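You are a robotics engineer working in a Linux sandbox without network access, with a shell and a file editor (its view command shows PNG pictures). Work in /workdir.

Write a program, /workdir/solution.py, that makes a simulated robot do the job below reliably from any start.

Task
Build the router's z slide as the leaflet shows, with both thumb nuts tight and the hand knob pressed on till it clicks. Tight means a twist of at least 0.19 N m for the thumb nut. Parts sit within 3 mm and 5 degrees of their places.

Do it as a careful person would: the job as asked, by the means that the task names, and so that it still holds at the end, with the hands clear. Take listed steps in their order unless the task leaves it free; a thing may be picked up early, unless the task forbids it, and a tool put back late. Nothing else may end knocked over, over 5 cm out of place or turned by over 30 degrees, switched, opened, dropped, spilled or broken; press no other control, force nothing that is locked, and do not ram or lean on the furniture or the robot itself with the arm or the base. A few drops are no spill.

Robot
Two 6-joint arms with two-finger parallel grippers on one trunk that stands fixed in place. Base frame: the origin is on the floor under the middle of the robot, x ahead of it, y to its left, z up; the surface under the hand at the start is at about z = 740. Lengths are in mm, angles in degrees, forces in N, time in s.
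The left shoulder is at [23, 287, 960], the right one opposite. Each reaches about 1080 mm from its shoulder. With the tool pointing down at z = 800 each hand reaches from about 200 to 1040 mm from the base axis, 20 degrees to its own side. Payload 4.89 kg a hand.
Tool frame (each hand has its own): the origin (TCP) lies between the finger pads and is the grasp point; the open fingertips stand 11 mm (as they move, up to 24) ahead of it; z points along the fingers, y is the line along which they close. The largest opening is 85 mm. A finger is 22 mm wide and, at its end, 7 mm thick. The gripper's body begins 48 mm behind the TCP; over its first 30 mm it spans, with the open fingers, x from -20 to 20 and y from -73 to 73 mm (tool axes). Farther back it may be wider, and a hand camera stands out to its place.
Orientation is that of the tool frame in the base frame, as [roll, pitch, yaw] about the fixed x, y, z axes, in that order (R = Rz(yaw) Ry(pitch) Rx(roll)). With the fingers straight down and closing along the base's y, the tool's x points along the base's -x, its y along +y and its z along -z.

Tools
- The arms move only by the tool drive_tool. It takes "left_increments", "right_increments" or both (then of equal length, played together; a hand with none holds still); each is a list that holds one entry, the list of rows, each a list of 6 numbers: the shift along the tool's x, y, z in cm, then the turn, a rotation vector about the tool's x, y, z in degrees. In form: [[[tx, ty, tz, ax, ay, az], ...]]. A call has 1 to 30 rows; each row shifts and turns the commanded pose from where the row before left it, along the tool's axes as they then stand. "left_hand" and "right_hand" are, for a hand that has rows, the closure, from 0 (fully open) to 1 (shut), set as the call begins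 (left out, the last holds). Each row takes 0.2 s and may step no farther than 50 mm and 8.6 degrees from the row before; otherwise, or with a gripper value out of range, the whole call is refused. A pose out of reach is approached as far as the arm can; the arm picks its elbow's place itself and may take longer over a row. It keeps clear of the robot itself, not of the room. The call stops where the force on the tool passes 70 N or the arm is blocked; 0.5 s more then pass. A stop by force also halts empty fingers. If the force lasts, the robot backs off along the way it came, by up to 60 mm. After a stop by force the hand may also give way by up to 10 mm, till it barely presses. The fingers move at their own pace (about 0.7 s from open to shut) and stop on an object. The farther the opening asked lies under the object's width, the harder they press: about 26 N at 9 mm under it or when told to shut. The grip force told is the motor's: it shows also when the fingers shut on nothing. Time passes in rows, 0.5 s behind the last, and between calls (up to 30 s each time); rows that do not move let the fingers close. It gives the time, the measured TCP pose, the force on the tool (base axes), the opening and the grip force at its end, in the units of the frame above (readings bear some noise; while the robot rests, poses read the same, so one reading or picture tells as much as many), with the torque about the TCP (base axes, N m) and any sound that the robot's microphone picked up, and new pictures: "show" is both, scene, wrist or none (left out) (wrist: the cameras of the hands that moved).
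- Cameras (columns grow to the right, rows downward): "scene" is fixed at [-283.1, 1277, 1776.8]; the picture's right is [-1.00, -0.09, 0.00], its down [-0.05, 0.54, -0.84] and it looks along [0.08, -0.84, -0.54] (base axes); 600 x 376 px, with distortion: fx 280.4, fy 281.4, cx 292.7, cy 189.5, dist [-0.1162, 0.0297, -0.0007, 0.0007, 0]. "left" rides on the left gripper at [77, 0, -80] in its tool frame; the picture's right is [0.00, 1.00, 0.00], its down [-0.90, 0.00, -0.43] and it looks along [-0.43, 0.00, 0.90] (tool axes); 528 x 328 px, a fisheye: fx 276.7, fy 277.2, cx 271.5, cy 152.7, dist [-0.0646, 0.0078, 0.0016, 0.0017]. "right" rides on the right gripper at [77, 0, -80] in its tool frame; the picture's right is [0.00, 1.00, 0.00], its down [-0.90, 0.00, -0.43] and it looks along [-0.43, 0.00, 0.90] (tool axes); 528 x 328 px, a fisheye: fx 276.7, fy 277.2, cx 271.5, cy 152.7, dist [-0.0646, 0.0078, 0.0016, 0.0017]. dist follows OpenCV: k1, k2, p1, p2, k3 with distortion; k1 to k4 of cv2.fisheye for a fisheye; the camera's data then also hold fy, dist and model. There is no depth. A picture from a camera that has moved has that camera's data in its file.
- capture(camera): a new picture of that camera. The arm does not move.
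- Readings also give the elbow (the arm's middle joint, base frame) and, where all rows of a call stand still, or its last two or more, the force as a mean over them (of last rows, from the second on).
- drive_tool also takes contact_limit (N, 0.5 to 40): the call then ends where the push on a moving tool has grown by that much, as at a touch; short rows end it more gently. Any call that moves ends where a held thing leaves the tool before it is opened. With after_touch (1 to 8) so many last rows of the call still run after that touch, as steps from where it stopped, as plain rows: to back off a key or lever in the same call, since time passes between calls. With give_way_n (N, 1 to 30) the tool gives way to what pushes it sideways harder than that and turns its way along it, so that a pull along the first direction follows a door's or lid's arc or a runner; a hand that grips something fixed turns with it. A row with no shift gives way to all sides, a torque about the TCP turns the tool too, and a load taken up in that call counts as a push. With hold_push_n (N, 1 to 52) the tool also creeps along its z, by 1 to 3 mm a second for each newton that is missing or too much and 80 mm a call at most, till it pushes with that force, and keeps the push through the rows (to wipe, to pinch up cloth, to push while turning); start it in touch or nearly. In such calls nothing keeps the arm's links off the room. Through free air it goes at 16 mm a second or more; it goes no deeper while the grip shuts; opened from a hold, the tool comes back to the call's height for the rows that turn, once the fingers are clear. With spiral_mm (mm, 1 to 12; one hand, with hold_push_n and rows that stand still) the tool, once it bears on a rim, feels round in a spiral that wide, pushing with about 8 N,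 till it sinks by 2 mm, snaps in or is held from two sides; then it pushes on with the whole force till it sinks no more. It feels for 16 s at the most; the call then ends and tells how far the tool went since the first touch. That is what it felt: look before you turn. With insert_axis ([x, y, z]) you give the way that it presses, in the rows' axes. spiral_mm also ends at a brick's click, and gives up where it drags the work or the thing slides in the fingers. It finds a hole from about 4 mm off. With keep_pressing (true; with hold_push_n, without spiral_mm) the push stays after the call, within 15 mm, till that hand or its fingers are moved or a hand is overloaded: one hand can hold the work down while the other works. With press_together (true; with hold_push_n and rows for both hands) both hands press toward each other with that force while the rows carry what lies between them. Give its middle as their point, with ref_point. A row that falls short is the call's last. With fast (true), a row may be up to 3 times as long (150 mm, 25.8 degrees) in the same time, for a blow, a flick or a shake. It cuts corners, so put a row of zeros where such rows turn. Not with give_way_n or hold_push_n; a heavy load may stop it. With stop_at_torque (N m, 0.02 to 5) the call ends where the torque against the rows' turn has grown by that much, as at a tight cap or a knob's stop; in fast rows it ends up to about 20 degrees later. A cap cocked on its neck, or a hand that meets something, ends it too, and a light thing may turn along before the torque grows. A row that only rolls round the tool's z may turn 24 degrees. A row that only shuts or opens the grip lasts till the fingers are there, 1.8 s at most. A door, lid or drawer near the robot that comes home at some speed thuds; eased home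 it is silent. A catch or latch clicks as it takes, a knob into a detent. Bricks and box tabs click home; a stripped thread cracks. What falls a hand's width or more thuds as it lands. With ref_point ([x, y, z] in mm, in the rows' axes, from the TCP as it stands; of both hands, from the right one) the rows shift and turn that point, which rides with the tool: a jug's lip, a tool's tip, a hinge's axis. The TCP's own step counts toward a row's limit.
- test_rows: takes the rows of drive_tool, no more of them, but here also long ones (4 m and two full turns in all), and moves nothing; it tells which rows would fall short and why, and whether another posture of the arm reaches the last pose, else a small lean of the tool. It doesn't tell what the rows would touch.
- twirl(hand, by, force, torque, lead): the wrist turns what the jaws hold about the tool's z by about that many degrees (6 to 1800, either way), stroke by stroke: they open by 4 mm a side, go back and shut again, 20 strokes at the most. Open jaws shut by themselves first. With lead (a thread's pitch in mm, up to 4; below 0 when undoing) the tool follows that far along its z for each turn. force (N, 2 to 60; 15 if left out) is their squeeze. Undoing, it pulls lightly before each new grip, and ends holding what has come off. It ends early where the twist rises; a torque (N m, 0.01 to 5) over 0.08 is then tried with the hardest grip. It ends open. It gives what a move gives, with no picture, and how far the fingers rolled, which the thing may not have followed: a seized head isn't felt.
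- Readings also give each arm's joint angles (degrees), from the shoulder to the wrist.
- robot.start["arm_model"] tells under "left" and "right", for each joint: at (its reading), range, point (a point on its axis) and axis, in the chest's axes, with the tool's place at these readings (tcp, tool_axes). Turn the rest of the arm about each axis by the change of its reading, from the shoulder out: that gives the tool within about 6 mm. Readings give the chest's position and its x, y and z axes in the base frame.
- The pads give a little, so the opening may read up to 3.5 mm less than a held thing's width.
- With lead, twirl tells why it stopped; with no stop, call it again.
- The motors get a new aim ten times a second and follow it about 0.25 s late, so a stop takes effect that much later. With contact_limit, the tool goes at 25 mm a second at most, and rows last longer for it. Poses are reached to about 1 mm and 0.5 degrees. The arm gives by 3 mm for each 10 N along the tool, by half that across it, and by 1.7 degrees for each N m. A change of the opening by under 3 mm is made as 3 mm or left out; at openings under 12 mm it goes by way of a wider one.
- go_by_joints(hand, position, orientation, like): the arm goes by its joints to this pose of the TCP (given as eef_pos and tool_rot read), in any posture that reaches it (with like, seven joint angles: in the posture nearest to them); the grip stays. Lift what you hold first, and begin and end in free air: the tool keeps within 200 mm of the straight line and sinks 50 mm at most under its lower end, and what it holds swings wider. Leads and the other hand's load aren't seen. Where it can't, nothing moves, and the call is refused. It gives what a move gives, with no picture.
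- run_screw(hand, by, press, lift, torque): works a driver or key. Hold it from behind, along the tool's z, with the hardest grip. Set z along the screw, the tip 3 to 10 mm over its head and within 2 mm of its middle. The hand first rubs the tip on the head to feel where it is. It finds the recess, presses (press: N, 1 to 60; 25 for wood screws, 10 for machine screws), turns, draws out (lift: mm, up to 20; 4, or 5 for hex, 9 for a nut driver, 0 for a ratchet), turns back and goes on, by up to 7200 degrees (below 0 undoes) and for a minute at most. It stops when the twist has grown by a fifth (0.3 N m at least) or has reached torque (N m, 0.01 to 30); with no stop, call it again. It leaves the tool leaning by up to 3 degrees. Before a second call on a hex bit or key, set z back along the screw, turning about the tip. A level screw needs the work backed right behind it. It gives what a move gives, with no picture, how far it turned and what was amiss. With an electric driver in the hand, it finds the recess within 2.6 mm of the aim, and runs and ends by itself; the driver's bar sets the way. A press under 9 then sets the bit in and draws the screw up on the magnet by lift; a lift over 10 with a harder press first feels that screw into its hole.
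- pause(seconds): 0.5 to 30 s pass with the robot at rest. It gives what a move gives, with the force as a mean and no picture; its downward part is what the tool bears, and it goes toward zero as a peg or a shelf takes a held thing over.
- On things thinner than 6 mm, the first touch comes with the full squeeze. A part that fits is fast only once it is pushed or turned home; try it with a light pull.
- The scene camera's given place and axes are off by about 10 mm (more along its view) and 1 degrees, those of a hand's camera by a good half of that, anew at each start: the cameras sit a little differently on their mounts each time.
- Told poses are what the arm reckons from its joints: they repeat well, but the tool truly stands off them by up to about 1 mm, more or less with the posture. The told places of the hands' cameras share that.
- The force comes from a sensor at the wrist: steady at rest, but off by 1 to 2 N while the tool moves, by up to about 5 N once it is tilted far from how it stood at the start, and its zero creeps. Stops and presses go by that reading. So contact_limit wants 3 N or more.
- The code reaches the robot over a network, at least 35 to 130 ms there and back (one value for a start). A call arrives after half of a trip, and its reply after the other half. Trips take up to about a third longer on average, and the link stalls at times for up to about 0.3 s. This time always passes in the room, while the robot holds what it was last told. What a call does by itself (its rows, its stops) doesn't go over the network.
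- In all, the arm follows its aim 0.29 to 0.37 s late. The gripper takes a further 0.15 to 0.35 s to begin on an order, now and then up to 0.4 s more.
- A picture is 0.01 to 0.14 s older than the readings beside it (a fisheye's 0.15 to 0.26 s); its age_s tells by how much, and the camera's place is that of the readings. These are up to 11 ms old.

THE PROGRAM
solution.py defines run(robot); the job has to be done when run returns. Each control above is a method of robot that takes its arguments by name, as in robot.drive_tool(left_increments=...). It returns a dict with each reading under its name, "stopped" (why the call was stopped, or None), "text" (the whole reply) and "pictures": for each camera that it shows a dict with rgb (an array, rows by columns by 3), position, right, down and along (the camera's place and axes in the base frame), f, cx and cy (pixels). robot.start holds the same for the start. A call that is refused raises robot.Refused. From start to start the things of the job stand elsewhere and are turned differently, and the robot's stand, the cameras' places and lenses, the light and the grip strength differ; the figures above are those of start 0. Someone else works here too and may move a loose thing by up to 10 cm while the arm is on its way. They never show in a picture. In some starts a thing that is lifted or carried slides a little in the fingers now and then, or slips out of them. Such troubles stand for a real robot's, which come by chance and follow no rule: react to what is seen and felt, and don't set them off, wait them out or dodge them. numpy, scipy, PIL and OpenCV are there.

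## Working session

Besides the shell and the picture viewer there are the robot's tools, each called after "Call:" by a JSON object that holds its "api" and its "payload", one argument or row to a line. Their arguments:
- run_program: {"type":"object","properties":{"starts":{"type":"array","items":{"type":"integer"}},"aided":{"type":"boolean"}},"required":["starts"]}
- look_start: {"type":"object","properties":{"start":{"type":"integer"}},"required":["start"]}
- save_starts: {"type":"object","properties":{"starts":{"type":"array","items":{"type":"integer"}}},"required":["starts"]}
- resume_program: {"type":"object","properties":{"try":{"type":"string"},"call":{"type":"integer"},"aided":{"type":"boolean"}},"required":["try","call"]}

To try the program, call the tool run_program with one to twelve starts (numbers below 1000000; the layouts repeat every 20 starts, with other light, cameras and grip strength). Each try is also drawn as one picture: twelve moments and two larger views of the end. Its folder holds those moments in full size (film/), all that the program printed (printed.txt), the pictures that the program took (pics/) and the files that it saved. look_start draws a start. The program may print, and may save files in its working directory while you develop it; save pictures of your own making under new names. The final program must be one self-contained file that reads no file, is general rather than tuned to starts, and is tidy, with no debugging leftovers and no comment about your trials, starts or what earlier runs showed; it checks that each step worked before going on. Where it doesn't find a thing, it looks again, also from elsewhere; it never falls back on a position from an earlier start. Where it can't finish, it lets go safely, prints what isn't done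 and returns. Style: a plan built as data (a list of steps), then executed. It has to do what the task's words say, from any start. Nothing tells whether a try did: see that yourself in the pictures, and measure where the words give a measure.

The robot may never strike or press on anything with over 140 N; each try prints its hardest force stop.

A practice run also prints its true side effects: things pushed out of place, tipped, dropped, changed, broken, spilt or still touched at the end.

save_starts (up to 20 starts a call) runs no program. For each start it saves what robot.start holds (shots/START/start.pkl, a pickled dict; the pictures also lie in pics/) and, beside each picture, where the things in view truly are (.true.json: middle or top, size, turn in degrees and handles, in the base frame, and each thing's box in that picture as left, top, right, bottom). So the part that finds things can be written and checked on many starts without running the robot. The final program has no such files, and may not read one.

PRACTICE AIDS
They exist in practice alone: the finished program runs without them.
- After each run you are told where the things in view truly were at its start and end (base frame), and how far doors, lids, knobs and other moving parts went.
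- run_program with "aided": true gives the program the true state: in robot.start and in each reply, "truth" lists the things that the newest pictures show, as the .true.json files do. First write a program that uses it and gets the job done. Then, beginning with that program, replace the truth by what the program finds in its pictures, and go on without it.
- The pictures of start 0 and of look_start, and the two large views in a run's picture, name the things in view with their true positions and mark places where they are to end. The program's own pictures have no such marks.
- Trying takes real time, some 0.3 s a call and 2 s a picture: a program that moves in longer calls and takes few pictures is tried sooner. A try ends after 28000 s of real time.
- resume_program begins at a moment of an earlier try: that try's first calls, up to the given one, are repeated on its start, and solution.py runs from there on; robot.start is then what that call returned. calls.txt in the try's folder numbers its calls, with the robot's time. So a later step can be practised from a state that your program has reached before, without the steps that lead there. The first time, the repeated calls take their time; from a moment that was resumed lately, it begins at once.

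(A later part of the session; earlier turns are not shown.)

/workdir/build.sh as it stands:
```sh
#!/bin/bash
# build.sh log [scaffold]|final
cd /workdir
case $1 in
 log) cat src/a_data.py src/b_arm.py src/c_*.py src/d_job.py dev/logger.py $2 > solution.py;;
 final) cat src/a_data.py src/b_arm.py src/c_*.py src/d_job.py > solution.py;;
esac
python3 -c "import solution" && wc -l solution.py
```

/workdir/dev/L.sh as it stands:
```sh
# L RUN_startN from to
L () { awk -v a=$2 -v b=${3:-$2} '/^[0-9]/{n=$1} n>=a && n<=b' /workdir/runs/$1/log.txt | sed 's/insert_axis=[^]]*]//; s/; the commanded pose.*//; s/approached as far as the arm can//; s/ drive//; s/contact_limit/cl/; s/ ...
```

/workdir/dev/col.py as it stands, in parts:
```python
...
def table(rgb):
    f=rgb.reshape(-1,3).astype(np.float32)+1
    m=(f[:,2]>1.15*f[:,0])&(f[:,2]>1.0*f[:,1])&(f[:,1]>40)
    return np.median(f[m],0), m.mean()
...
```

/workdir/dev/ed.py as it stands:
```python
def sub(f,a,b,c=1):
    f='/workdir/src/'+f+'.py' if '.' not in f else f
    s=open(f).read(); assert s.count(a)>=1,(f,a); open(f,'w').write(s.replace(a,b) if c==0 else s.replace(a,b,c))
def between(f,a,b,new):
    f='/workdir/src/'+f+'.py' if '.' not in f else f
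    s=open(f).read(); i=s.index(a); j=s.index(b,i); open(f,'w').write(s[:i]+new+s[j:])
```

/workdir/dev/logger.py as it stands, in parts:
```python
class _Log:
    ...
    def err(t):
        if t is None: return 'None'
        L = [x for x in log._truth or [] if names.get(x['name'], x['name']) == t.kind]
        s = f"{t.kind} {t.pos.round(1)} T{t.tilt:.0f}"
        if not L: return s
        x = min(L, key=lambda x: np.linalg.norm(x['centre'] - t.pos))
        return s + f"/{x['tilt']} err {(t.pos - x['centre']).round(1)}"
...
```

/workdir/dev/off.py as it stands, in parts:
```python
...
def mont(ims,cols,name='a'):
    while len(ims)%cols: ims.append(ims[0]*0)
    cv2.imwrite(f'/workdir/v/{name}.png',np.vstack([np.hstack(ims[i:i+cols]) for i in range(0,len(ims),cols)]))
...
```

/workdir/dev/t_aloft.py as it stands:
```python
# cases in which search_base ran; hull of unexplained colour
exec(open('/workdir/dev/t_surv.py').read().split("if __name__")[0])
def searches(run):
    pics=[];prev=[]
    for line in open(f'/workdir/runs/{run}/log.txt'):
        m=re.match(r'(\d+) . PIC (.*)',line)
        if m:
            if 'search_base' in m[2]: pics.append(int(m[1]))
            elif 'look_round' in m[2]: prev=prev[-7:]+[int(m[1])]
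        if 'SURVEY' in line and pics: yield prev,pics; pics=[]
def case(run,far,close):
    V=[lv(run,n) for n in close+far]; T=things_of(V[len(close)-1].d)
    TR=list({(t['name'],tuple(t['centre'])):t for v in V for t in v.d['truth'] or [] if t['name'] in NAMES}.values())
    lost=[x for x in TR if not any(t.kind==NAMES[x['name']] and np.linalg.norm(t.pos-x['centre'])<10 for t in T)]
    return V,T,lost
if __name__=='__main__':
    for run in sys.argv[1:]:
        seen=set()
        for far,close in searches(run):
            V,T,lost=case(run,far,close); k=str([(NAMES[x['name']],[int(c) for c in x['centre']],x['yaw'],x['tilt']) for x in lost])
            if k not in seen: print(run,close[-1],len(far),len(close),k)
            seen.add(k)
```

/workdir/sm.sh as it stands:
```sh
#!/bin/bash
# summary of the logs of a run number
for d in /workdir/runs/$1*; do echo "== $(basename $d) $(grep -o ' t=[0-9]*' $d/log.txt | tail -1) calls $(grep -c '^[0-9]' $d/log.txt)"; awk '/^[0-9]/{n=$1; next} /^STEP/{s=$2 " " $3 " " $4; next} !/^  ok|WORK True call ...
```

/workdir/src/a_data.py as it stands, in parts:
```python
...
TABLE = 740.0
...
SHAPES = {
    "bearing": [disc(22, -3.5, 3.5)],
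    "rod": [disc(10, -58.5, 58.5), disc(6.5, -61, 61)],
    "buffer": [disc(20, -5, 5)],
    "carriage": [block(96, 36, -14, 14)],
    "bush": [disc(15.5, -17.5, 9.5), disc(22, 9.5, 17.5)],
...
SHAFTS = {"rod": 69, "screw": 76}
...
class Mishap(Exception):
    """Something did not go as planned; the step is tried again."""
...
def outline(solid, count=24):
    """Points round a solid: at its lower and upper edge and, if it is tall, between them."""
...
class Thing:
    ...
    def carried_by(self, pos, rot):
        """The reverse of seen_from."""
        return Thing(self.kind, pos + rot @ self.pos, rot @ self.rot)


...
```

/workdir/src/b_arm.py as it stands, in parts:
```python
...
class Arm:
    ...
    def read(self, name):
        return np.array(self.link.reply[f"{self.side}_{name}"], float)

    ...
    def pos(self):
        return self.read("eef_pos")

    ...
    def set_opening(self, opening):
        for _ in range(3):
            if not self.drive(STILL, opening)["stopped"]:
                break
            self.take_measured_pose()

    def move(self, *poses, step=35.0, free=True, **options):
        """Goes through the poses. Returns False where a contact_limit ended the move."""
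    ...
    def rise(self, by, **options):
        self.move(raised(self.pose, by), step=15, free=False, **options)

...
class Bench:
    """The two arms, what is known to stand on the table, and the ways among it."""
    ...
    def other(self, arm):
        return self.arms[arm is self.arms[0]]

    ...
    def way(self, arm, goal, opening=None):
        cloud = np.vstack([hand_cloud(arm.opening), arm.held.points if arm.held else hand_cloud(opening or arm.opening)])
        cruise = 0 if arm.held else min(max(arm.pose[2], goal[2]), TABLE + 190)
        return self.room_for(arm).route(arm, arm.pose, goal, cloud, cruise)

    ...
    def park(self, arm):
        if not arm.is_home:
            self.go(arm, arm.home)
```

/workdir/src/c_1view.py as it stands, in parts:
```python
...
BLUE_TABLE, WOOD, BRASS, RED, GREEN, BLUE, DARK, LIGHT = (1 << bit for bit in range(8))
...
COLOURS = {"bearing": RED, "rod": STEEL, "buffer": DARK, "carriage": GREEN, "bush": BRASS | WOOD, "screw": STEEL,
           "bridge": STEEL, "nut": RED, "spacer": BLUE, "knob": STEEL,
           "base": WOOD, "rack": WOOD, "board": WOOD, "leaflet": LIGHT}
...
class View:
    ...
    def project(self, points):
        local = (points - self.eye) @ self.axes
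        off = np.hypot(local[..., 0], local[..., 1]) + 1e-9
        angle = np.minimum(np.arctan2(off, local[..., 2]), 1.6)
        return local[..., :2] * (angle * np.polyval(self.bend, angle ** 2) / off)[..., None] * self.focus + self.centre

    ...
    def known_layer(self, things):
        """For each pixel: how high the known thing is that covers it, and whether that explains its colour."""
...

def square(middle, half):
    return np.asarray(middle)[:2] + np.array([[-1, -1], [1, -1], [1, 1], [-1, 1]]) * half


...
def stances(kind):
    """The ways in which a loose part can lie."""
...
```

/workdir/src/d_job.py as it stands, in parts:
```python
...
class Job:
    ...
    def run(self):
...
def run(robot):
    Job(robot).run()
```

View /workdir/v/a.png

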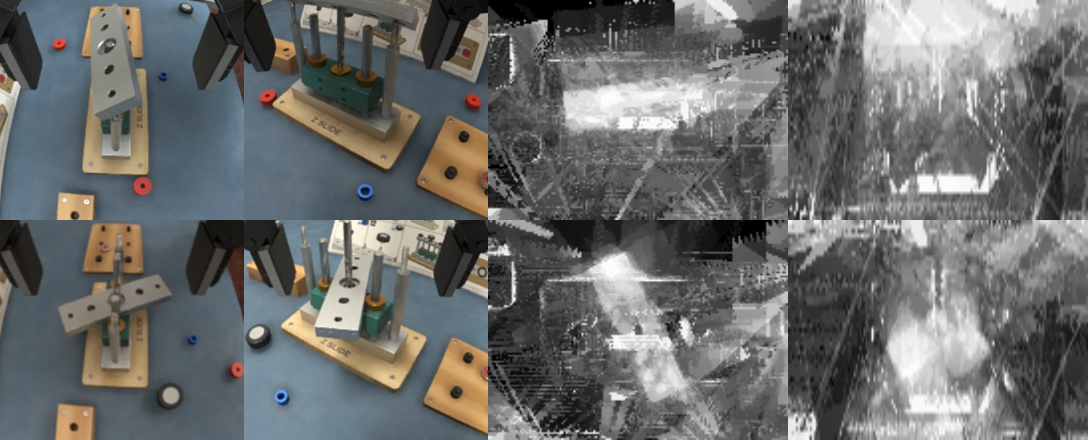

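```bash
cd /workdir; cat dev/slips.py; python3 dev/slips.py 021 022 025
```

```text
import re,sys,glob,pickle,numpy as np
for d in sorted(sum((glob.glob('/workdir/runs/'+p+'*') for p in sys.argv[1:]),[])):
    try: L=open(d+'/log.txt').read().split('\n')
    except: continue
    t0=None
    for i,l in enumerate(L):
        m=re.match(r'(\d+) . drive .*t=([\d.]+) p=(\[.*?\])',l)
        if l.startswith('STEP'): step=l[5:]
        if not m: continue
        if re.search(r'drive hand=(1.0|0.81) d=\[0.0,0.0,0.0',l): t0,p0=float(m[2]),np.array(eval(m[3]))
        if 'left the tool' in l:
            p=np.array(eval(m[3])); w=re.search(r'w=(\S+)',l)[1]
            nxt=next((x for x in L[i+1:i+140] if re.search(r'EXAM 0.[3-9]|SEAT 0.[4-9]',x)),'')
            print(d[-11:].replace('_start','/').lstrip('s/'),m[1],step,f'dt {float(m[2])-t0:.0f} gone {np.linalg.norm((p-p0)[:2]):.0f} at {p.round().astype(int).tolist()} w {w} ->',re.sub(r'\.\d(?=[ \]])','',' '.join(nxt.split()[1:]).split('err')[0]))
021/0 457 upper bearing dt 1 gone 0 at [784, -200, 797] w 0.0 -> EXAM 0.69 bearing [ 789 -200 751] T0/0 
021/1 192 first buffer dt 1 gone 1 at [443, -274, 778] w 17.6 -> EXAM 0.78 buffer [493 57 745. ] T0/0 
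021/1 241 first buffer dt 0 gone 0 at [494, 58, 766] w 18.4 -> SEAT 0.59 dz 0 buffer [593 -34 779. ] T0/0 
021/1 308 carriage dt 5 gone 112 at [567, 140, 909] w 0.0 -> EXAM 0.69 carriage [579 163 753] T0/0 
021/1 557 first thumb nut dt 5 gone 155 at [576, -70, 935] w 0.0 -> EXAM 0.62 nut [ 520 -127 747] T180/180 
021/1 768 hand knob dt 6 gone 220 at [562, 4, 950] w 0.0 -> EXAM 0.48 knob [522 -9. 759. ] T90/90 
021/5 260 first bush dt 3 gone 48 at [795, -56, 885] w 0.0 -> EXAM 0.57 bush [854. -71 749] T83/83 
021/5 371 first bush dt 4 gone 21 at [548, 156, 804] w 0.0 -> EXAM 0.67 bush [612 258 757] T0/0 
022/25 96 first guide rod dt 6 gone 194 at [807, -32, 905] w 0.0 -> EXAM 0.58 rod [812 -9 801. ] T0/0 
022/33 422 first buffer dt 37 gone 224 at [742, -36, 830] w 19.6 -> SEAT 0.51 dz 19 buffer [745 -32 798] T0/7 
022/34 171 first buffer dt 21 gone 107 at [693, 61, 899] w 19.2 -> EXAM 0.73 buffer [596 22 745. ] T0/0 
022/35 251 second buffer dt 4 gone 99 at [759, -148, 794] w 15.9 -> EXAM 0.68 buffer [ 762 -194. 753. ] T0/0 
022/35 495 top bridge dt 3 gone 53 at [641, 181, 868] w 4.8 -> EXAM 0.80 bridge [619 188 746] T0/0 
022/37 245 second buffer dt 1 gone 0 at [765, -299, 781] w 18.1 -> EXAM 0.76 buffer [ 764 -299 745. ] T0/0 
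022/39 166 first buffer dt 1 gone 1 at [751, -65, 811] w 16.5 -> EXAM 0.64 buffer [752 -66. 745. ] T0/0 
025/60 201 second buffer dt 8 gone 297 at [794, 34, 919] w 15.8 -> 
025/65 428 lead screw dt 6 gone 215 at [808, -1, 914] w 0.0 -> 0.35 screw [826 -57 749] T94/95 
025/66 193 second buffer dt 1 gone 0 at [706, 189, 766] w 18.5 -> SEAT 0.50 dz -0 buffer [595 131 779. ] T0/0 
025/67 198 second buffer dt 0 gone 0 at [593, -241, 766] w 18.0 -> SEAT 0.49 dz -0 buffer [693 135 779. ] T0/0 
025/67 304 second bush dt 4 gone 70 at [771, 65, 835] w 0.0 -> EXAM 0.64 bush [785. 52 757] T0/0 
```

```bash
cd /workdir; cat > dev/s_drop2.py <<'E'


def _main(job):
    """Practice only: lets go of parts on purpose near the end of the carry, to try the recovery."""
    rng = np.random.default_rng(int(job.robot.start['left_eef_pos'][0] * 10) + _SEED); done = set(); old = Bench.travel
    def travel(s, arm, goal, opening=None):
        step = globals().get('_step')
        if arm.held and step and step[0] not in done and step[1] in _KINDS and sys._getframe(1).f_code.co_name == 'put_in':
            done.add(step[0])
            if rng.random() < _P:
                if not s.other(arm).held: s.park(s.other(arm))
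                path = s.way(arm, goal); far = np.linalg.norm((path - goal)[:, :2], axis=1); want = rng.uniform(0, 1) ** 1.7 * _FAR
                k = max(int(np.argmax(far <= want + 1e-6)), 1)
                share = np.clip((far[k - 1] - want) / max(far[k - 1] - far[k], 1e-6), 0, 1)
                arm.rise(max(path[0, 2] - arm.pose[2], 0.1)); arm.move(*path[1:k], path[k - 1] + share * (path[k] - path[k - 1]))
                arm.set_opening(arm.opening + 12); print('  DROP', arm.held.carried_by(arm.pos, arm.rot).pos.round(), f'off {want:.0f}')
                raise Mishap('dropped on purpose')
        return old(s, arm, goal, opening)
    import sys
    Bench.travel = travel
    Job.run(job)
E
(cat dev/s_drop2.py; echo "_SEED, _P, _FAR, _KINDS = 0, 0.7, 70, ('bearing','rod','carriage','bush','screw','bridge','nut','spacer','knob')") > /tmp/s.py; ./build.sh log /tmp/s.py
cat > sd.sh <<'E'
#!/bin/bash
# one line per drop: where it fell, what followed
for d in /workdir/runs/$1*; do echo "== $(basename $d) calls $(grep -c '^[0-9]' $d/log.txt) $(tail -3 $d/log.txt | grep -o 'is built\|Stopped: .*\|Error.*' | cut -c1-70)"; awk '/^[0-9]/{n=$1; next}
/^STEP/{if(l)print l " +" n-n0; l=""; s=$2 " " $3; k=0; next}
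/DROP/{l=n " " s " off" $NF ":"; n0=n; next}
/left the tool/&&!l{l=n " " s " SLIP:"; n0=n; next}
l&&k<'${2:-9}'{ if(/MISSING/){l=l " M";k++} else if(/EXAM/){sub(/.*EXAM /,""); sub(/ err.*/,""); gsub(/[a-z]+ \[ */,"["); gsub(/\.[0-9]* /," "); gsub(/\.[0-9]*\]/,"]"); gsub(/ +/," "); sub(/^0 /,""); l=l " " $0; k++} else if(/NO MOVE/){l=l " NOMOVE";k++} else if(/^  MOVE/){l=l " relay";k++} else if(/SHOVE/){l=l " shove" $NF;k++} else if(/ok SEAT/){l=l " seat" $5;k++} else if(/^[a-zA-Z]/&&!/on purpose/){sub(/^[^:]*: /,""); l=l " <" substr($0,1,45) ">";k++} }
END{if(l)print l " +" n-n0}' $d/log.txt | cut -c1-${3:-230}; done
E
chmod +x sd.sh
```

```text
1959 solution.py
```

Call:
{"api": "run_program", "payload": {
  "starts": [68,69,70,71,72,73],
  "aided": true
}}

```text
start 68: the program ran to its end; ended at 2030 s after 891 calls; force stops 0; side effects: none; picture: runs/026_start68/film.png
truly, at the start (base frame, mm): ball bearing middle [741.0, -196.0, 752.0], turned -86.0 degrees; guide rod middle [795.0, 270.0, 809.0], turned -90.0 degrees; rubber buffer middle [562.0, -242.0, 745.0], turned 68.0 degrees; flanged bush middle [605.0, -241.0, 757.0], turned 103.0 degrees; ball bearing middle [790.0, -160.0, 760.0], turned -90.0 degrees; guide rod middle [795.0, 160.0, 809.0], turned -90.0 degrees; rubber buffer middle [623.0, -175.0, 745.0], turned 159.0 degrees; flanged bush middle [891.0, -143.0, 757.0], turned -93.0 degrees; carriage middle [623.0, 89.0, 754.0], turned 0.0 degrees; lead screw middle [795.0, 215.0, 816.0], turned -90.0 degrees; top bridge middle [658.0, 222.0, 747.0], turned 156.0 degrees; spacer middle [632.0, -136.0, 745.0], turned 34.0 degrees; thumb nut middle [816.0, 11.0, 748.0], turned 158.0 degrees; thumb nut middle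 [545.0, 22.0, 748.0], turned 87.0 degrees; hand knob middle [653.0, -43.0, 750.0], turned -7.0 degrees
truly, at the end (base frame, mm): ball bearing middle [741.0, -196.0, 752.0], turned -86.0 degrees; guide rod middle [733.0, 34.0, 835.0], turned -23.0 degrees; rubber buffer middle [562.0, -242.0, 745.0], turned 68.0 degrees; flanged bush middle [605.0, -241.0, 757.0], turned 103.0 degrees; ball bearing middle [745.0, 0.0, 773.0], turned -60.0 degrees; guide rod middle [745.0, -34.0, 817.0], turned -157.0 degrees; rubber buffer middle [623.0, -175.0, 745.0], turned 159.0 degrees; flanged bush middle [891.0, -143.0, 757.0], turned -93.0 degrees; carriage middle [623.0, 89.0, 754.0], turned 0.0 degrees; lead screw middle [795.0, 215.0, 816.0], turned -90.0 degrees; top bridge middle [658.0, 222.0, 747.0], turned 156.0 degrees; spacer middle [632.0, -136.0, 745.0], turned 34.0 degrees; thumb nut middle [545.0, -89.0, 748.0], turned 158.0 degrees; thumb nut middle [545.0, 22.0, 748.0], turned 87.0 degrees; hand knob middle [653.0, -43.0, 750.0], turned -7.0 degrees; flat box right lid wing middle [618.0, 664.0, 741.0], turned to 0.0 degrees (shut 90.0, open 0.0)
truly, parts that move: flat box right lid wing turns from 90 (shut) to 0 (open) degrees: 0 at the start, 0 to 0 on the way, 0 at the end; flat box lid flap turns from 90 (shut) to 0 (open) degrees: 0 at the start, 0 to 0 on the way, 0 at the end

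start 69: the program ran to its end; ended at 3240 s after 1473 calls; force stops 0; side effects: none; picture: runs/026_start69/film.png
truly, at the start (base frame, mm): ball bearing middle [732.0, -76.0, 756.0], turned -86.0 degrees; guide rod middle [795.0, 370.0, 809.0], turned -90.0 degrees; rubber buffer middle [688.0, -163.0, 745.0], turned -130.0 degrees; flanged bush middle [885.0, -220.0, 757.0], turned 54.0 degrees; ball bearing middle [790.0, -60.0, 760.0], turned -90.0 degrees; guide rod middle [795.0, 260.0, 809.0], turned -90.0 degrees; rubber buffer middle [867.0, 40.0, 745.0], turned 49.0 degrees; flanged bush middle [614.0, -14.0, 757.0], turned 24.0 degrees; carriage middle [639.0, 461.0, 754.0], turned -170.0 degrees; lead screw middle [795.0, 315.0, 816.0], turned -90.0 degrees; top bridge middle [620.0, 96.0, 747.0], turned -120.0 degrees; spacer middle [569.0, -91.0, 745.0], turned 60.0 degrees; thumb nut middle [808.0, -14.0, 748.0], turned -49.0 degrees; thumb nut middle [712.0, -225.0, 748.0], turned -16.0 degrees; hand knob middle [523.0, 83.0, 750.0], turned 89.0 degrees; motor terminal middle [720.0, -649.0, 761.0], turned -90.0 degrees
truly, at the end (base frame, mm): ball bearing middle [732.0, -76.0, 756.0], turned -86.0 degrees; guide rod middle [745.0, 134.0, 817.0], turned 124.0 degrees; flanged bush middle [745.0, 134.0, 803.0], turned -112.0 degrees; guide rod middle [745.0, 66.0, 817.0], turned -155.0 degrees; rubber buffer middle [745.0, 65.0, 779.0], turned -44.0 degrees; flanged bush middle [745.0, 66.0, 803.0], turned -67.0 degrees; carriage middle [745.0, 100.0, 798.0], turned -90.0 degrees; lead screw middle [655.0, 119.0, 758.0], turned -120.0 degrees; top bridge middle [620.0, 96.0, 747.0], turned -120.0 degrees;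 spacer middle [569.0, -91.0, 745.0], turned 60.0 degrees; thumb nut middle [808.0, -14.0, 748.0], turned -49.0 degrees; thumb nut middle [648.0, -246.0, 748.0], turned -15.0 degrees; hand knob middle [523.0, 83.0, 750.0], turned 89.0 degrees; motor terminal middle [720.0, -649.0, 761.0], turned -90.0 degrees
truly, parts that move: flat box lid flap turns from 90 (shut) to 0 (open) degrees: 0 at the start, 0 to 0 on the way, 0 at the end; flat box right lid wing turns from 90 (shut) to 0 (open) degrees: 0 at the start, 0 to 0 on the way, 0 at the end; flat box lid turns from 90 (shut) to 0 (open) degrees: 0 at the start, 0 to 0 on the way, 0 at the end; flat box left lid wing turns from 90 (shut) to 0 (open) degrees: 0 at the start, 0 to 0 on the way, 0 at the end

start 70: the program ran to its end; ended at 2365 s after 1034 calls; force stops 0; side effects: none; picture: runs/026_start70/film.png
truly, at the start (base frame, mm): ball bearing middle [856.0, -105.0, 752.0], turned -101.0 degrees; guide rod middle [895.0, 370.0, 809.0], turned -90.0 degrees; rubber buffer middle [713.0, -226.0, 745.0], turned -61.0 degrees; flanged bush middle [756.0, -167.0, 757.0], turned 114.0 degrees; ball bearing middle [890.0, -60.0, 760.0], turned -90.0 degrees; guide rod middle [895.0, 260.0, 809.0], turned -90.0 degrees; rubber buffer middle [950.0, -169.0, 745.0], turned -91.0 degrees; flanged bush middle [754.0, -37.0, 757.0], turned -132.0 degrees; carriage middle [737.0, 158.0, 754.0], turned 81.0 degrees; lead screw middle [895.0, 315.0, 816.0], turned -90.0 degrees; top bridge middle [702.0, 339.0, 747.0], turned -57.0 degrees; spacer middle [669.0, -121.0, 745.0], turned -155.0 degrees; thumb nut middle [930.0, 3.0, 748.0], turned -5.0 degrees; thumb nut middle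 [644.0, 58.0, 748.0], turned -131.0 degrees; hand knob middle [825.0, -242.0, 750.0], turned -98.0 degrees
truly, at the end (base frame, mm): ball bearing middle [855.0, -103.0, 752.0], turned -103.0 degrees; guide rod middle [845.0, 134.0, 817.0], turned -171.0 degrees; rubber buffer middle [845.0, 134.0, 779.0], turned -143.0 degrees; flanged bush middle [756.0, -167.0, 757.0], turned 114.0 degrees; ball bearing middle [845.0, 100.0, 773.0], turned 151.0 degrees; guide rod middle [845.0, 66.0, 817.0], turned -158.0 degrees; rubber buffer middle [845.0, 66.0, 779.0], turned -39.0 degrees; flanged bush middle [754.0, -37.0, 757.0], turned -132.0 degrees; carriage middle [113.0, 145.0, 64.0], turned 157.0 degrees; lead screw middle [895.0, 315.0, 816.0], turned -90.0 degrees; top bridge middle [702.0, 339.0, 747.0], turned -57.0 degrees; spacer middle [669.0, -121.0, 745.0], turned -155.0 degrees; thumb nut middle [645.0, 230.0, 748.0], turned -28.0 degrees; thumb nut middle [644.0, 58.0, 748.0], turned -131.0 degrees; hand knob middle [825.0, -242.0, 750.0], turned -98.0 degrees
truly, parts that move: flat box lid flap turns from 90 (shut) to 0 (open) degrees: 0 at the start, 0 to 0 on the way, 0 at the end; flat box right lid wing turns from 90 (shut) to 0 (open) degrees: 0 at the start, 0 to 0 on the way, 0 at the end; flat box left lid wing turns from 90 (shut) to 0 (open) degrees: 0 at the start, 0 to 0 on the way, 0 at the end; flat box lid turns from 90 (shut) to 0 (open) degrees: 0 at the start, 0 to 0 on the way, 0 at the end

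start 71: the program ran to its end; ended at 1629 s after 699 calls; force stops 0; side effects: none; picture: runs/026_start71/film.png
truly, at the start (base frame, mm): ball bearing middle [740.0, -127.0, 752.0], turned -90.0 degrees; guide rod middle [795.0, 320.0, 809.0], turned -90.0 degrees; rubber buffer middle [836.0, -10.0, 745.0], turned 58.0 degrees; flanged bush middle [642.0, -175.0, 757.0], turned -119.0 degrees; ball bearing middle [788.0, -126.0, 756.0], turned -93.0 degrees; guide rod middle [795.0, 210.0, 809.0], turned -90.0 degrees; rubber buffer middle [617.0, -32.0, 745.0], turned 96.0 degrees; flanged bush middle [679.0, -36.0, 757.0], turned 65.0 degrees; carriage middle [644.0, 67.0, 754.0], turned -51.0 degrees; lead screw middle [795.0, 265.0, 816.0], turned -90.0 degrees; top bridge middle [638.0, 242.0, 747.0], turned -42.0 degrees; spacer middle [534.0, -67.0, 745.0], turned -50.0 degrees; thumb nut middle [672.0, -279.0, 748.0], turned -106.0 degrees; thumb nut middle [607.0, -107.0, 748.0], turned 51.0 degrees; hand knob middle [935.0, -257.0, 750.0], turned -12.0 degrees
truly, at the end (base frame, mm): ball bearing middle [745.0, 50.0, 773.0], turned -94.0 degrees; guide rod middle [745.0, 16.0, 817.0], turned -164.0 degrees; rubber buffer middle [836.0, -10.0, 745.0], turned 58.0 degrees; flanged bush middle [642.0, -175.0, 757.0], turned -119.0 degrees; ball bearing middle [788.0, -126.0, 756.0], turned -93.0 degrees; guide rod middle [771.0, 17.0, 813.0], turned -157.0 degrees; rubber buffer middle [617.0, -32.0, 745.0], turned 96.0 degrees; flanged bush middle [679.0, -36.0, 757.0], turned 65.0 degrees; carriage middle [644.0, 67.0, 754.0], turned -51.0 degrees; lead screw middle [795.0, 265.0, 816.0], turned -90.0 degrees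; top bridge middle [638.0, 242.0, 747.0], turned -42.0 degrees; spacer middle [534.0, -67.0, 745.0], turned -50.0 degrees; thumb nut middle [672.0, -279.0, 748.0], turned -106.0 degrees; thumb nut middle [607.0, -107.0, 748.0], turned 51.0 degrees; hand knob middle [547.0, 170.0, 750.0], turned -12.0 degrees; flat box right lid wing middle [618.0, 714.0, 741.0], turned to 0.0 degrees (shut 90.0, open 0.0)
truly, parts that move: flat box right lid wing turns from 90 (shut) to 0 (open) degrees: 0 at the start, 0 to 0 on the way, 0 at the end; flat box lid flap turns from 90 (shut) to 0 (open) degrees: 0 at the start, 0 to 0 on the way, 0 at the end; flat box left lid wing turns from 90 (shut) to 0 (open) degrees: 0 at the start, 0 to 0 on the way, 0 at the end; flat box lid turns from 90 (shut) to 0 (open) degrees: 0 at the start, 0 to 0 on the way, 0 at the end

start 72: the program ran to its end; ended at 1814 s after 843 calls; force stops 0; side effects: none; picture: runs/026_start72/film.png
truly, at the start (base frame, mm): ball bearing middle [582.0, -198.0, 752.0], turned -86.0 degrees; guide rod middle [645.0, 270.0, 809.0], turned -90.0 degrees; rubber buffer middle [763.0, -78.0, 745.0], turned -88.0 degrees; flanged bush middle [678.0, 64.0, 757.0], turned 40.0 degrees; ball bearing middle [630.0, -196.0, 752.0], turned -81.0 degrees; guide rod middle [645.0, 160.0, 809.0], turned -90.0 degrees; rubber buffer middle [494.0, -142.0, 745.0], turned -121.0 degrees; flanged bush middle [821.0, -295.0, 757.0], turned -161.0 degrees; carriage middle [425.0, 304.0, 754.0], turned 72.0 degrees; lead screw middle [645.0, 215.0, 816.0], turned -90.0 degrees; top bridge middle [573.0, 380.0, 747.0], turned 41.0 degrees; spacer middle [468.0, 12.0, 745.0], turned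 116.0 degrees; thumb nut middle [391.0, 68.0, 748.0], turned 133.0 degrees; thumb nut middle [387.0, -242.0, 748.0], turned 52.0 degrees; hand knob middle [514.0, 109.0, 750.0], turned -120.0 degrees; slide leaflet middle [909.0, 3.0, 873.0], turned -84.0 degrees
truly, at the end (base frame, mm): ball bearing middle [595.0, 0.0, 773.0], turned -8.0 degrees; guide rod middle [595.0, -34.0, 817.0], turned -157.0 degrees; rubber buffer middle [763.0, -78.0, 745.0], turned -88.0 degrees; flanged bush middle [678.0, 64.0, 757.0], turned 40.0 degrees; ball bearing middle [630.0, -196.0, 752.0], turned -81.0 degrees; guide rod middle [635.0, -32.0, 813.0], turned -158.0 degrees; rubber buffer middle [494.0, -142.0, 745.0], turned -121.0 degrees; flanged bush middle [821.0, -295.0, 757.0], turned -161.0 degrees; carriage middle [425.0, 304.0, 754.0], turned 72.0 degrees; lead screw middle [645.0, 215.0, 816.0], turned -90.0 degrees; top bridge middle [573.0, 380.0, 747.0], turned 41.0 degrees; spacer middle [468.0, 12.0, 745.0], turned 116.0 degrees; thumb nut middle [391.0, 68.0, 748.0], turned 133.0 degrees; thumb nut middle [387.0, -242.0, 748.0], turned 52.0 degrees; hand knob middle [514.0, 109.0, 750.0], turned -120.0 degrees; flat box lid flap middle [570.0, 570.0, 741.0], turned to 0.0 degrees (shut 90.0, open 0.0)
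truly, parts that move: flat box lid flap turns from 90 (shut) to 0 (open) degrees: 0 at the start, 0 to 0 on the way, 0 at the end; flat box right lid wing turns from 90 (shut) to 0 (open) degrees: 0 at the start, 0 to 0 on the way, 0 at the end; flat box lid turns from 90 (shut) to 0 (open) degrees: 0 at the start, 0 to 0 on the way, 0 at the end

start 73: the program ran to its end; ended at 2109 s after 995 calls; force stops 0; side effects: slide bush on the floor; picture: runs/026_start73/film.png
truly, at the start (base frame, mm): ball bearing middle [764.0, -207.0, 752.0], turned -76.0 degrees; guide rod middle [795.0, 270.0, 809.0], turned -90.0 degrees; rubber buffer middle [602.0, 73.0, 745.0], turned -154.0 degrees; flanged bush middle [872.0, -256.0, 757.0], turned -12.0 degrees; ball bearing middle [790.0, -160.0, 760.0], turned -90.0 degrees; guide rod middle [795.0, 160.0, 809.0], turned -90.0 degrees; rubber buffer middle [653.0, -97.0, 745.0], turned -72.0 degrees; flanged bush middle [642.0, -216.0, 757.0], turned -21.0 degrees; carriage middle [910.0, 273.0, 754.0], turned 145.0 degrees; lead screw middle [795.0, 215.0, 816.0], turned -90.0 degrees; top bridge middle [646.0, 225.0, 747.0], turned 79.0 degrees; spacer middle [846.0, -212.0, 745.0], turned -160.0 degrees; thumb nut middle [670.0, -40.0, 748.0], turned 121.0 degrees; thumb nut middle [878.0, 34.0, 748.0], turned 136.0 degrees; hand knob middle [667.0, -268.0, 750.0], turned 86.0 degrees
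truly, at the end (base frame, mm): ball bearing middle [764.0, -207.0, 752.0], turned -76.0 degrees; guide rod middle [745.0, 34.0, 817.0], turned -160.0 degrees; flanged bush middle [745.0, -35.0, 804.0], turned 70.0 degrees; ball bearing middle [745.0, 0.0, 773.0], turned -5.0 degrees; guide rod middle [745.0, -36.0, 817.0], turned 130.0 degrees; flanged bush middle [230.0, 280.0, 10.0], turned 92.0 degrees; carriage middle [746.0, -1.0, 798.0], turned 88.0 degrees; lead screw middle [795.0, 215.0, 816.0], turned -90.0 degrees; top bridge middle [646.0, 225.0, 747.0], turned 79.0 degrees; spacer middle [846.0, -212.0, 745.0], turned -160.0 degrees; thumb nut middle [547.0, -40.0, 748.0], turned 120.0 degrees; thumb nut middle [878.0, 34.0, 748.0], turned 136.0 degrees; hand knob middle [667.0, -268.0, 750.0], turned 86.0 degrees; flat box right lid wing middle [618.0, 664.0, 741.0], turned to 0.0 degrees (shut 90.0, open 0.0); flat box lid flap middle [720.0, 570.0, 741.0], turned to 0.0 degrees (shut 90.0, open 0.0)
truly, parts that move: flat box right lid wing turns from 90 (shut) to 0 (open) degrees: 0 at the start, 0 to 0 on the way, 0 at the end; flat box lid flap turns from 90 (shut) to 0 (open) degrees: 0 at the start, 0 to 0 on the way, 0 at the end; flat box right back ear turns from 90 (shut) to 0 (open) degrees: 0 at the start, 0 to 0 on the way, 0 at the end; flat box lid turns from 90 (shut) to 0 (open) degrees: 0 at the start, 0 to 0 on the way, 0 at the end; flat box left lid wing turns from 90 (shut) to 0 (open) degrees: 0 at the start, 0 to 0 on the way, 0 at the end
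```

```bash
cd /workdir; ./sd.sh 026
```

```text
== 026_start68 calls 891 Stopped: too many tries. Not done: second guide rod, first buffer, sec
132 first guide off70: [811 -34 801 ] T1/0 seat0.3 +63
214 second guide off9: M M [730 44 845 ] T0/0 [751 51 853 ] T0/0 M M M M M +677
== 026_start69 calls 1473 Stopped: too many tries. Not done: lead screw, top bridge, upper beari
128 second guide off67: [679 138 801 ] T0/0 seat0.6 +61
271 carriage  off20: M M [649 49 766] T98/99 relay [546 244 788 ] T90/90 relay [544 233 754 ] T0/180 seat0.0 +137
463 second bush off39: [786 102 759] T95/91 relay <stopped in row 5 (right hand): the held thing> [826 102 757] T180/180 relay <the jaws do not hold the bush> [826 102 757] T180/180 relay <the jaws do not hold the bush> +394
873 lead screw off12: M M M M M M M M M +600
== 026_start70 calls 1034 Stopped: too many tries. Not done: carriage, first bush, second bush, 
127 lower bearing SLIP: [890 -58 760] T4/0 seat1.4 +70
250 second guide off11: [980 90 745 ] T90/90 <no way was found for the hand> seat1.2 seat3.9 +81
419 carriage  off63: M M M M M M M M M +615
== 026_start71 calls 699 Stopped: too many tries. Not done: second guide rod, first buffer, sec
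98 first guide off26: M [795 318 809 ] T0/0 seat1.0 +79
== 026_start72 calls 843 Stopped: too many tries. Not done: second guide rod, first buffer, sec
97 first guide off40: M M [646 270 809 ] T0/0 seat1.0 +83
== 026_start73 calls 995 Stopped: too many tries. Not done: second bush, lead screw, top bridge
82 lower bearing off2: seat1.6 seat1.6 +19
117 first guide off59: [806 -30 801 ] T0/0 seat0.6 +64
336 carriage  off3: seat0.9 seat0.9 +12
367 first bush off5: M M [871 -256 757] T0/0 seat0.8 +80
```

```bash
cd /workdir; source dev/L.sh; awk '/^[0-9]/{n=$1} n>=500 && n<=640 && /MOVE|second bush:|hand=1.0 d=.0.0,0.0,0.0/' runs/026_start69/log.txt | sed 's/ drive//; s/ n=[0-9]* ->//' | cut -c1-190 | head -12; ./sm.sh 026_start70 140 60 | grep -A6 "second guide.*DROP" | tail -3;  grep -B3 "no way" runs/026_start70/log.txt | cut -c1-170; cd dev; OMP_NUM_THREADS=1 python3 t_aloft.py 026_start{68,69,71,72}
```

```text
  MOVE right pick [800 101 776 175   0] a 0 w 22.0 place [532 230 769   0   0] cost 13
518 r hand=1.0 d=[0.0,0.0,0.0] t=1247.5 p=[798.6,100.3,776.2] r=[-179.9,0.2,-5.4] f=[-0.8,-0.1,0.7] w=21.2 g=32.8 [bush [786,101,760] 86/90] 
second bush: stopped in row 5 (right hand): the held thing left the tool
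  MOVE left pick [831 120 768  75 -60] a 0 w 15.5 place [ 555  233  769 -165   30] cost 16
570 l hand=1.0 d=[0.0,0.0,0.0] t=1358.7 p=[830.3,118.8,768.4] r=[179.7,-60.0,-104.7] f=[-0.7,0.4,4.9] w=19.1 g=32.5 [bush [825,101,758] 75/179] 
second bush: the jaws do not hold the bush
  MOVE left pick [831 120 768  75 -60] a 0 w 15.5 place [ 555  233  769 -165   30] cost 20
623 l hand=1.0 d=[0.0,0.0,0.0] t=1471.2 p=[830.0,119.0,768.7] r=[-179.9,-59.9,-105.0] f=[-0.9,0.8,4.3] w=19.1 g=32.3 [bush [825,100,758] 74/180] 
second bush: the jaws do not hold the bush
314 second guide rod: no way was found for the hand
419 [carriage ] DROP [789. 132. 886.] off 63
419 carriage: dropped on purpose
313 r drive contact_limit=6.0 d=[-24.8,-0.1,24.4] n=25 -> t=760.3 p=[850.0,115.5,877.3] r=[-179.9,-45.7,105.0] f=[0.8,1.8,3.6] w=10.0 g=29.8 [rod [845,135,817] -171/180] 
  ok WORK True calls 1 left -7.5
314 r drive hand=0.8 d=[0.0,0.0,0.0] n=1 -> t=761.6 p=[850.0,115.5,877.3] r=[-179.9,-45.7,105.0] f=[1.0,1.7,3.0] w=16.8 g=0.1 [rod [845,134,817] -171/180] 
second guide rod: no way was found for the hand
026_start68 260 8 6 [('rod', [733, 34, 835], -23.0, 0)]
026_start69 319 8 6 [('carriage', [648, 48, 766], 99.0, 99)]
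026_start69 916 8 6 [('screw', [655, 119, 758], -120.0, 88)]
026_start71 144 8 6 [('rod', [772, 17, 813], -157.0, 0)]
026_start71 534 8 6 [('rod', [771, 17, 813], -157.0, 0)]
026_start72 145 8 6 [('rod', [635, -32, 813], -158.0, 0)]
```

```bash
cd /workdir/dev && cat > /tmp/a.py <<'E'
exec(open('/workdir/dev/t_aloft.py').read().split("if __name__=='__main__':\n    for run in sys.argv[1:]:\n        seen")[0])
rows=[]
for run,last in (('026_start68',260),('026_start71',144),('026_start69',916)):
    far,close=[s for s in searches(run) if s[1][-1]==last][0]
    V,T,lost=case(run,far,close); x=lost[0]; kind=NAMES[x['name']]; c=np.array(x['centre'])
    ims=[]
    for v in (V[0],V[1],V[4]):
        u=v.project(c).astype(int); tops,ex=v.known_layer(T)
        cl=PAL[v.classes].copy(); cl[ex]=cl[ex]//2+np.array([60,0,60],np.uint8)
        for im in (v.rgb.astype(np.uint8)[...,::-1],cl):
            im=np.pad(im,((100,100),(100,100),(0,0))); ims.append(cv2.resize(im[u[1]+20:u[1]+180,u[0]+35:u[0]+165][::-1,::-1],(195,240)))
    rows.append(np.hstack(ims))
mont(rows,1)
E
OMP_NUM_THREADS=1 python3 /tmp/a.py
```

```text
(no output)
```

View /workdir/v/a.png

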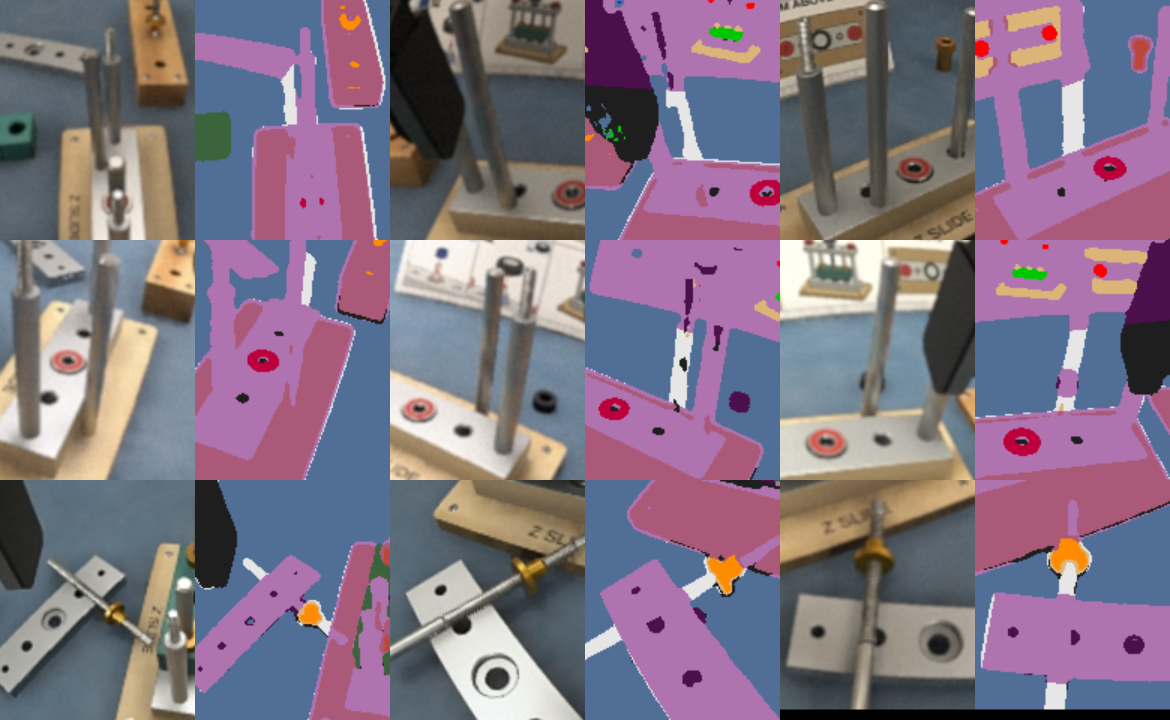

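```bash
cd /workdir && PYTHONPATH=dev python3 - <<'E'
from ed import *
sub('c_1view','''def square(middle, half):''','''class Volume:
    """How much the views speak for a kind of part being at each point over the table."""

    CELL = 3

    def __init__(self, views, known, middle, kind):
        self.kind, self.corner = kind, np.r_[middle - [300, 420], TABLE]
        grid = self.corner + self.CELL * np.moveaxis(np.indices((200, 280, 1))[..., 0], 0, -1)
        colours = COLOURS[kind] | (WOOD | BRASS) * (kind in SHAFTS)
        votes, total = np.zeros((2, 200, 280, 66), np.float32)
        for view in views:
            tops, explained = view.known_layer(known)
            says = np.where(view.classes & colours > 0, 1 - explained.astype(np.float32), -1)
            tops[view.blind] = np.inf
            for level in range(votes.shape[2]):
                points = grid + [0, 0, self.CELL * level]
                index = view.index(points)
                weight = (tops[index] < points[..., 2] + 10) * (250 / np.linalg.norm(points - view.eye, axis=2)) ** 2
                votes[..., level] += weight * says[index]
                total[..., level] += weight
        self.evidence = np.pad((votes / (total + 1))[1:-1, 1:-1, 1:-1], 1, constant_values=-1)

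    def at(self, points):
        cells = np.clip(np.round((points - self.corner) / self.CELL).astype(int), 0, np.array(self.evidence.shape) - 1)
        return self.evidence[cells[..., 0], cells[..., 1], cells[..., 2]]

    def guesses(self, count):
        """The likeliest poses of the part, in any attitude: many are drawn, and the best are varied further."""
        chance = np.random.default_rng(0)
        inside, around = (chance.permutation(np.vstack([outline(grown(solid, by)) for solid in SHAPES[self.kind]]))[:80] for by in (-2, 6))
        inside *= np.linspace([1, 1, 0], [1, 1, 1], len(inside)) ** 0.5 if self.kind in SHAFTS else 1

        def scores(places, turns):
            return sum(sign * self.at(places[:, None] + points @ turns.inv().as_matrix()).mean(1)
                       for sign, points in ((1, inside), (-0.3, around)))

        odds = np.clip(ndimage.uniform_filter(self.evidence, 2), 0, None).astype(float).ravel() ** 2 + 1e-12
        seeds = np.unravel_index(chance.choice(len(odds), 30000, p=odds / odds.sum()), self.evidence.shape)
        usual = Rotation.from_matrix([stance.rot for stance in stances(self.kind)])
        turns = Rotation.concatenate([usual[chance.choice(len(usual), 10000)], Rotation.from_euler("z", np.arange(10000.0)),
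                                      Rotation.from_quat(chance.normal(size=(10000, 4)))])
        places = self.corner + self.CELL * np.transpose(seeds) - turns.apply(chance.choice(inside, 30000))
        best = np.argsort(-scores(places, turns))[:300]
        for spread in (8, 6, 5, 4, 3, 2, 1.5, 1):
            noise = chance.normal(0, spread, (2, len(best), 30, 3)) * (np.arange(30) > 0)[:, None]
            parents = np.repeat(best, 30)
            places = places[parents] + 0.6 * noise[0].reshape(-1, 3)
            turns = Rotation.from_rotvec(noise[1].reshape(-1, 3), degrees=True) * turns[parents]
            merits = scores(places, turns)
            best = merits.reshape(-1, 30).argmax(1) + 30 * np.arange(len(best))
        found = []
        for number in best[np.argsort(-merits[best])]:
            if len(found) < count and all(np.linalg.norm(places[number] - other.pos) > 15 for other in found):
                found.append(Thing(self.kind, places[number], turns[number].as_matrix()))
                found[-1].score = merits[number]
        return found


def grown(solid, by):
    return solid._replace(half_x=solid.half_x and solid.half_x + by, half_y=solid.half_y and solid.half_y + by,
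                          radius=solid.radius and solid.radius + by, low=solid.low - by / 2, high=solid.high + by / 2)


def square(middle, half):''')
E
cd dev; cat > t_vol.py <<'E'
exec(open('/workdir/dev/t_aloft.py').read().split("if __name__=='__main__':\n    for run in sys.argv[1:]:\n        seen")[0])
CASES=[('024_start42',660),('024_start52',608),('025_start60',251),('026_start68',260),('026_start69',319),('026_start69',916),('026_start71',144),('026_start72',145),('024_start44',478),('024_start44',707),('024_start52',217),('025_start65',473)]
def get(run,last):
    far,close=[s for s in searches(run) if s[1][-1]==last][0]
    V,T,lost=case(run,far,close); x=lost[0]; return V,T,x,NAMES[x['name']],[t for t in T if t.kind=='base'][0]
if __name__=='__main__':
  for i in map(int,sys.argv[1:]):
    run,last=CASES[i]; V,T,x,kind,base=get(run,last); t0=time.time()
    vol=Volume(V,T,base.pos[:2],kind); t1=time.time(); G=vol.guesses(4)
    print(i,kind,x['centre'],x['tilt'],f'{t1-t0:.0f}+{time.time()-t1:.0f}s',' '.join(f"{g.score:.2f}:{(g.pos-x['centre']).round().astype(int).tolist()}T{g.tilt:.0f}".replace(' ','') for g in G),flush=True)
E
nproc; export OMP_NUM_THREADS=1; (python3 t_vol.py 0 1 2 3 4 5 & python3 t_vol.py 6 7 8 9 10 11; wait) | sort -n
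```

```text
2
0 bridge [704.0, -1.0, 896.0] 33 4+1s 0.87:[6,-394,30]T2 0.84:[-118,-393,29]T1 0.84:[-66,-397,30]T1 0.83:[-45,-410,-39]T90
1 bridge [597.0, 0.0, 823.0] 0 4+1s 0.82:[-106,-371,104]T0 0.81:[-170,-346,102]T1 0.81:[-53,-410,-4]T90 0.80:[-56,-389,102]T2
2 buffer [793.0, -7.0, 781.0] 180 4+0s 0.97:[-284,-182,147]T9 0.89:[-291,-182,131]T93 0.71:[0,1,-1]T14 0.66:[60,-349,86]T113
3 rod [733.0, 34.0, 835.0] 0 4+1s 0.95:[22,-352,94]T88 0.93:[-19,-356,94]T91 0.93:[1,-355,93]T88 0.91:[-59,-356,95]T90
4 carriage [648.0, 48.0, 766.0] 99 4+1s 0.93:[1,-1,-1]T98 0.60:[-1,-6,15]T35 0.49:[-8,14,27]T95 0.47:[2,14,-11]T0
5 screw [655.0, 119.0, 758.0] 88 3+1s 0.78:[-131,-334,171]T92 0.78:[56,-349,160]T103 0.77:[44,-365,172]T89 0.73:[10,-425,-13]T91
6 rod [772.0, 17.0, 813.0] 0 4+1s 0.91:[-54,-305,117]T91 0.90:[-193,-260,117]T91 0.89:[-22,-305,117]T91 0.89:[-166,-262,116]T91
7 rod [635.0, -32.0, 813.0] 0 4+1s 0.91:[-213,-262,117]T91 0.88:[-191,-262,117]T90 0.85:[-81,-307,118]T90 0.84:[-56,-307,117]T89
8 carriage [413.0, 161.0, 764.0] 168 4+1s 0.30:[1,1,-2]T9 0.17:[486,-42,-7]T1 0.17:[510,13,121]T89 0.14:[481,-106,-4]T85
9 bridge [819.0, 109.0, 747.0] 180 4+1s 0.82:[-210,-370,68]T90 0.80:[-298,-319,179]T3 0.80:[-260,-332,179]T2 0.80:[-302,-355,178]T1
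10 buffer [471.0, -69.0, 750.0] 90 4+0s 0.99:[-102,297,178]T4 0.97:[-130,-126,179]T2 0.97:[-168,161,174]T106 0.90:[-165,-94,179]T3
11 screw [826.0, -57.0, 749.0] 95 4+1s 0.81:[-39,-256,181]T89 0.79:[-80,-276,181]T90 0.79:[-263,-302,180]T88 0.78:[-155,-306,181]T88
```

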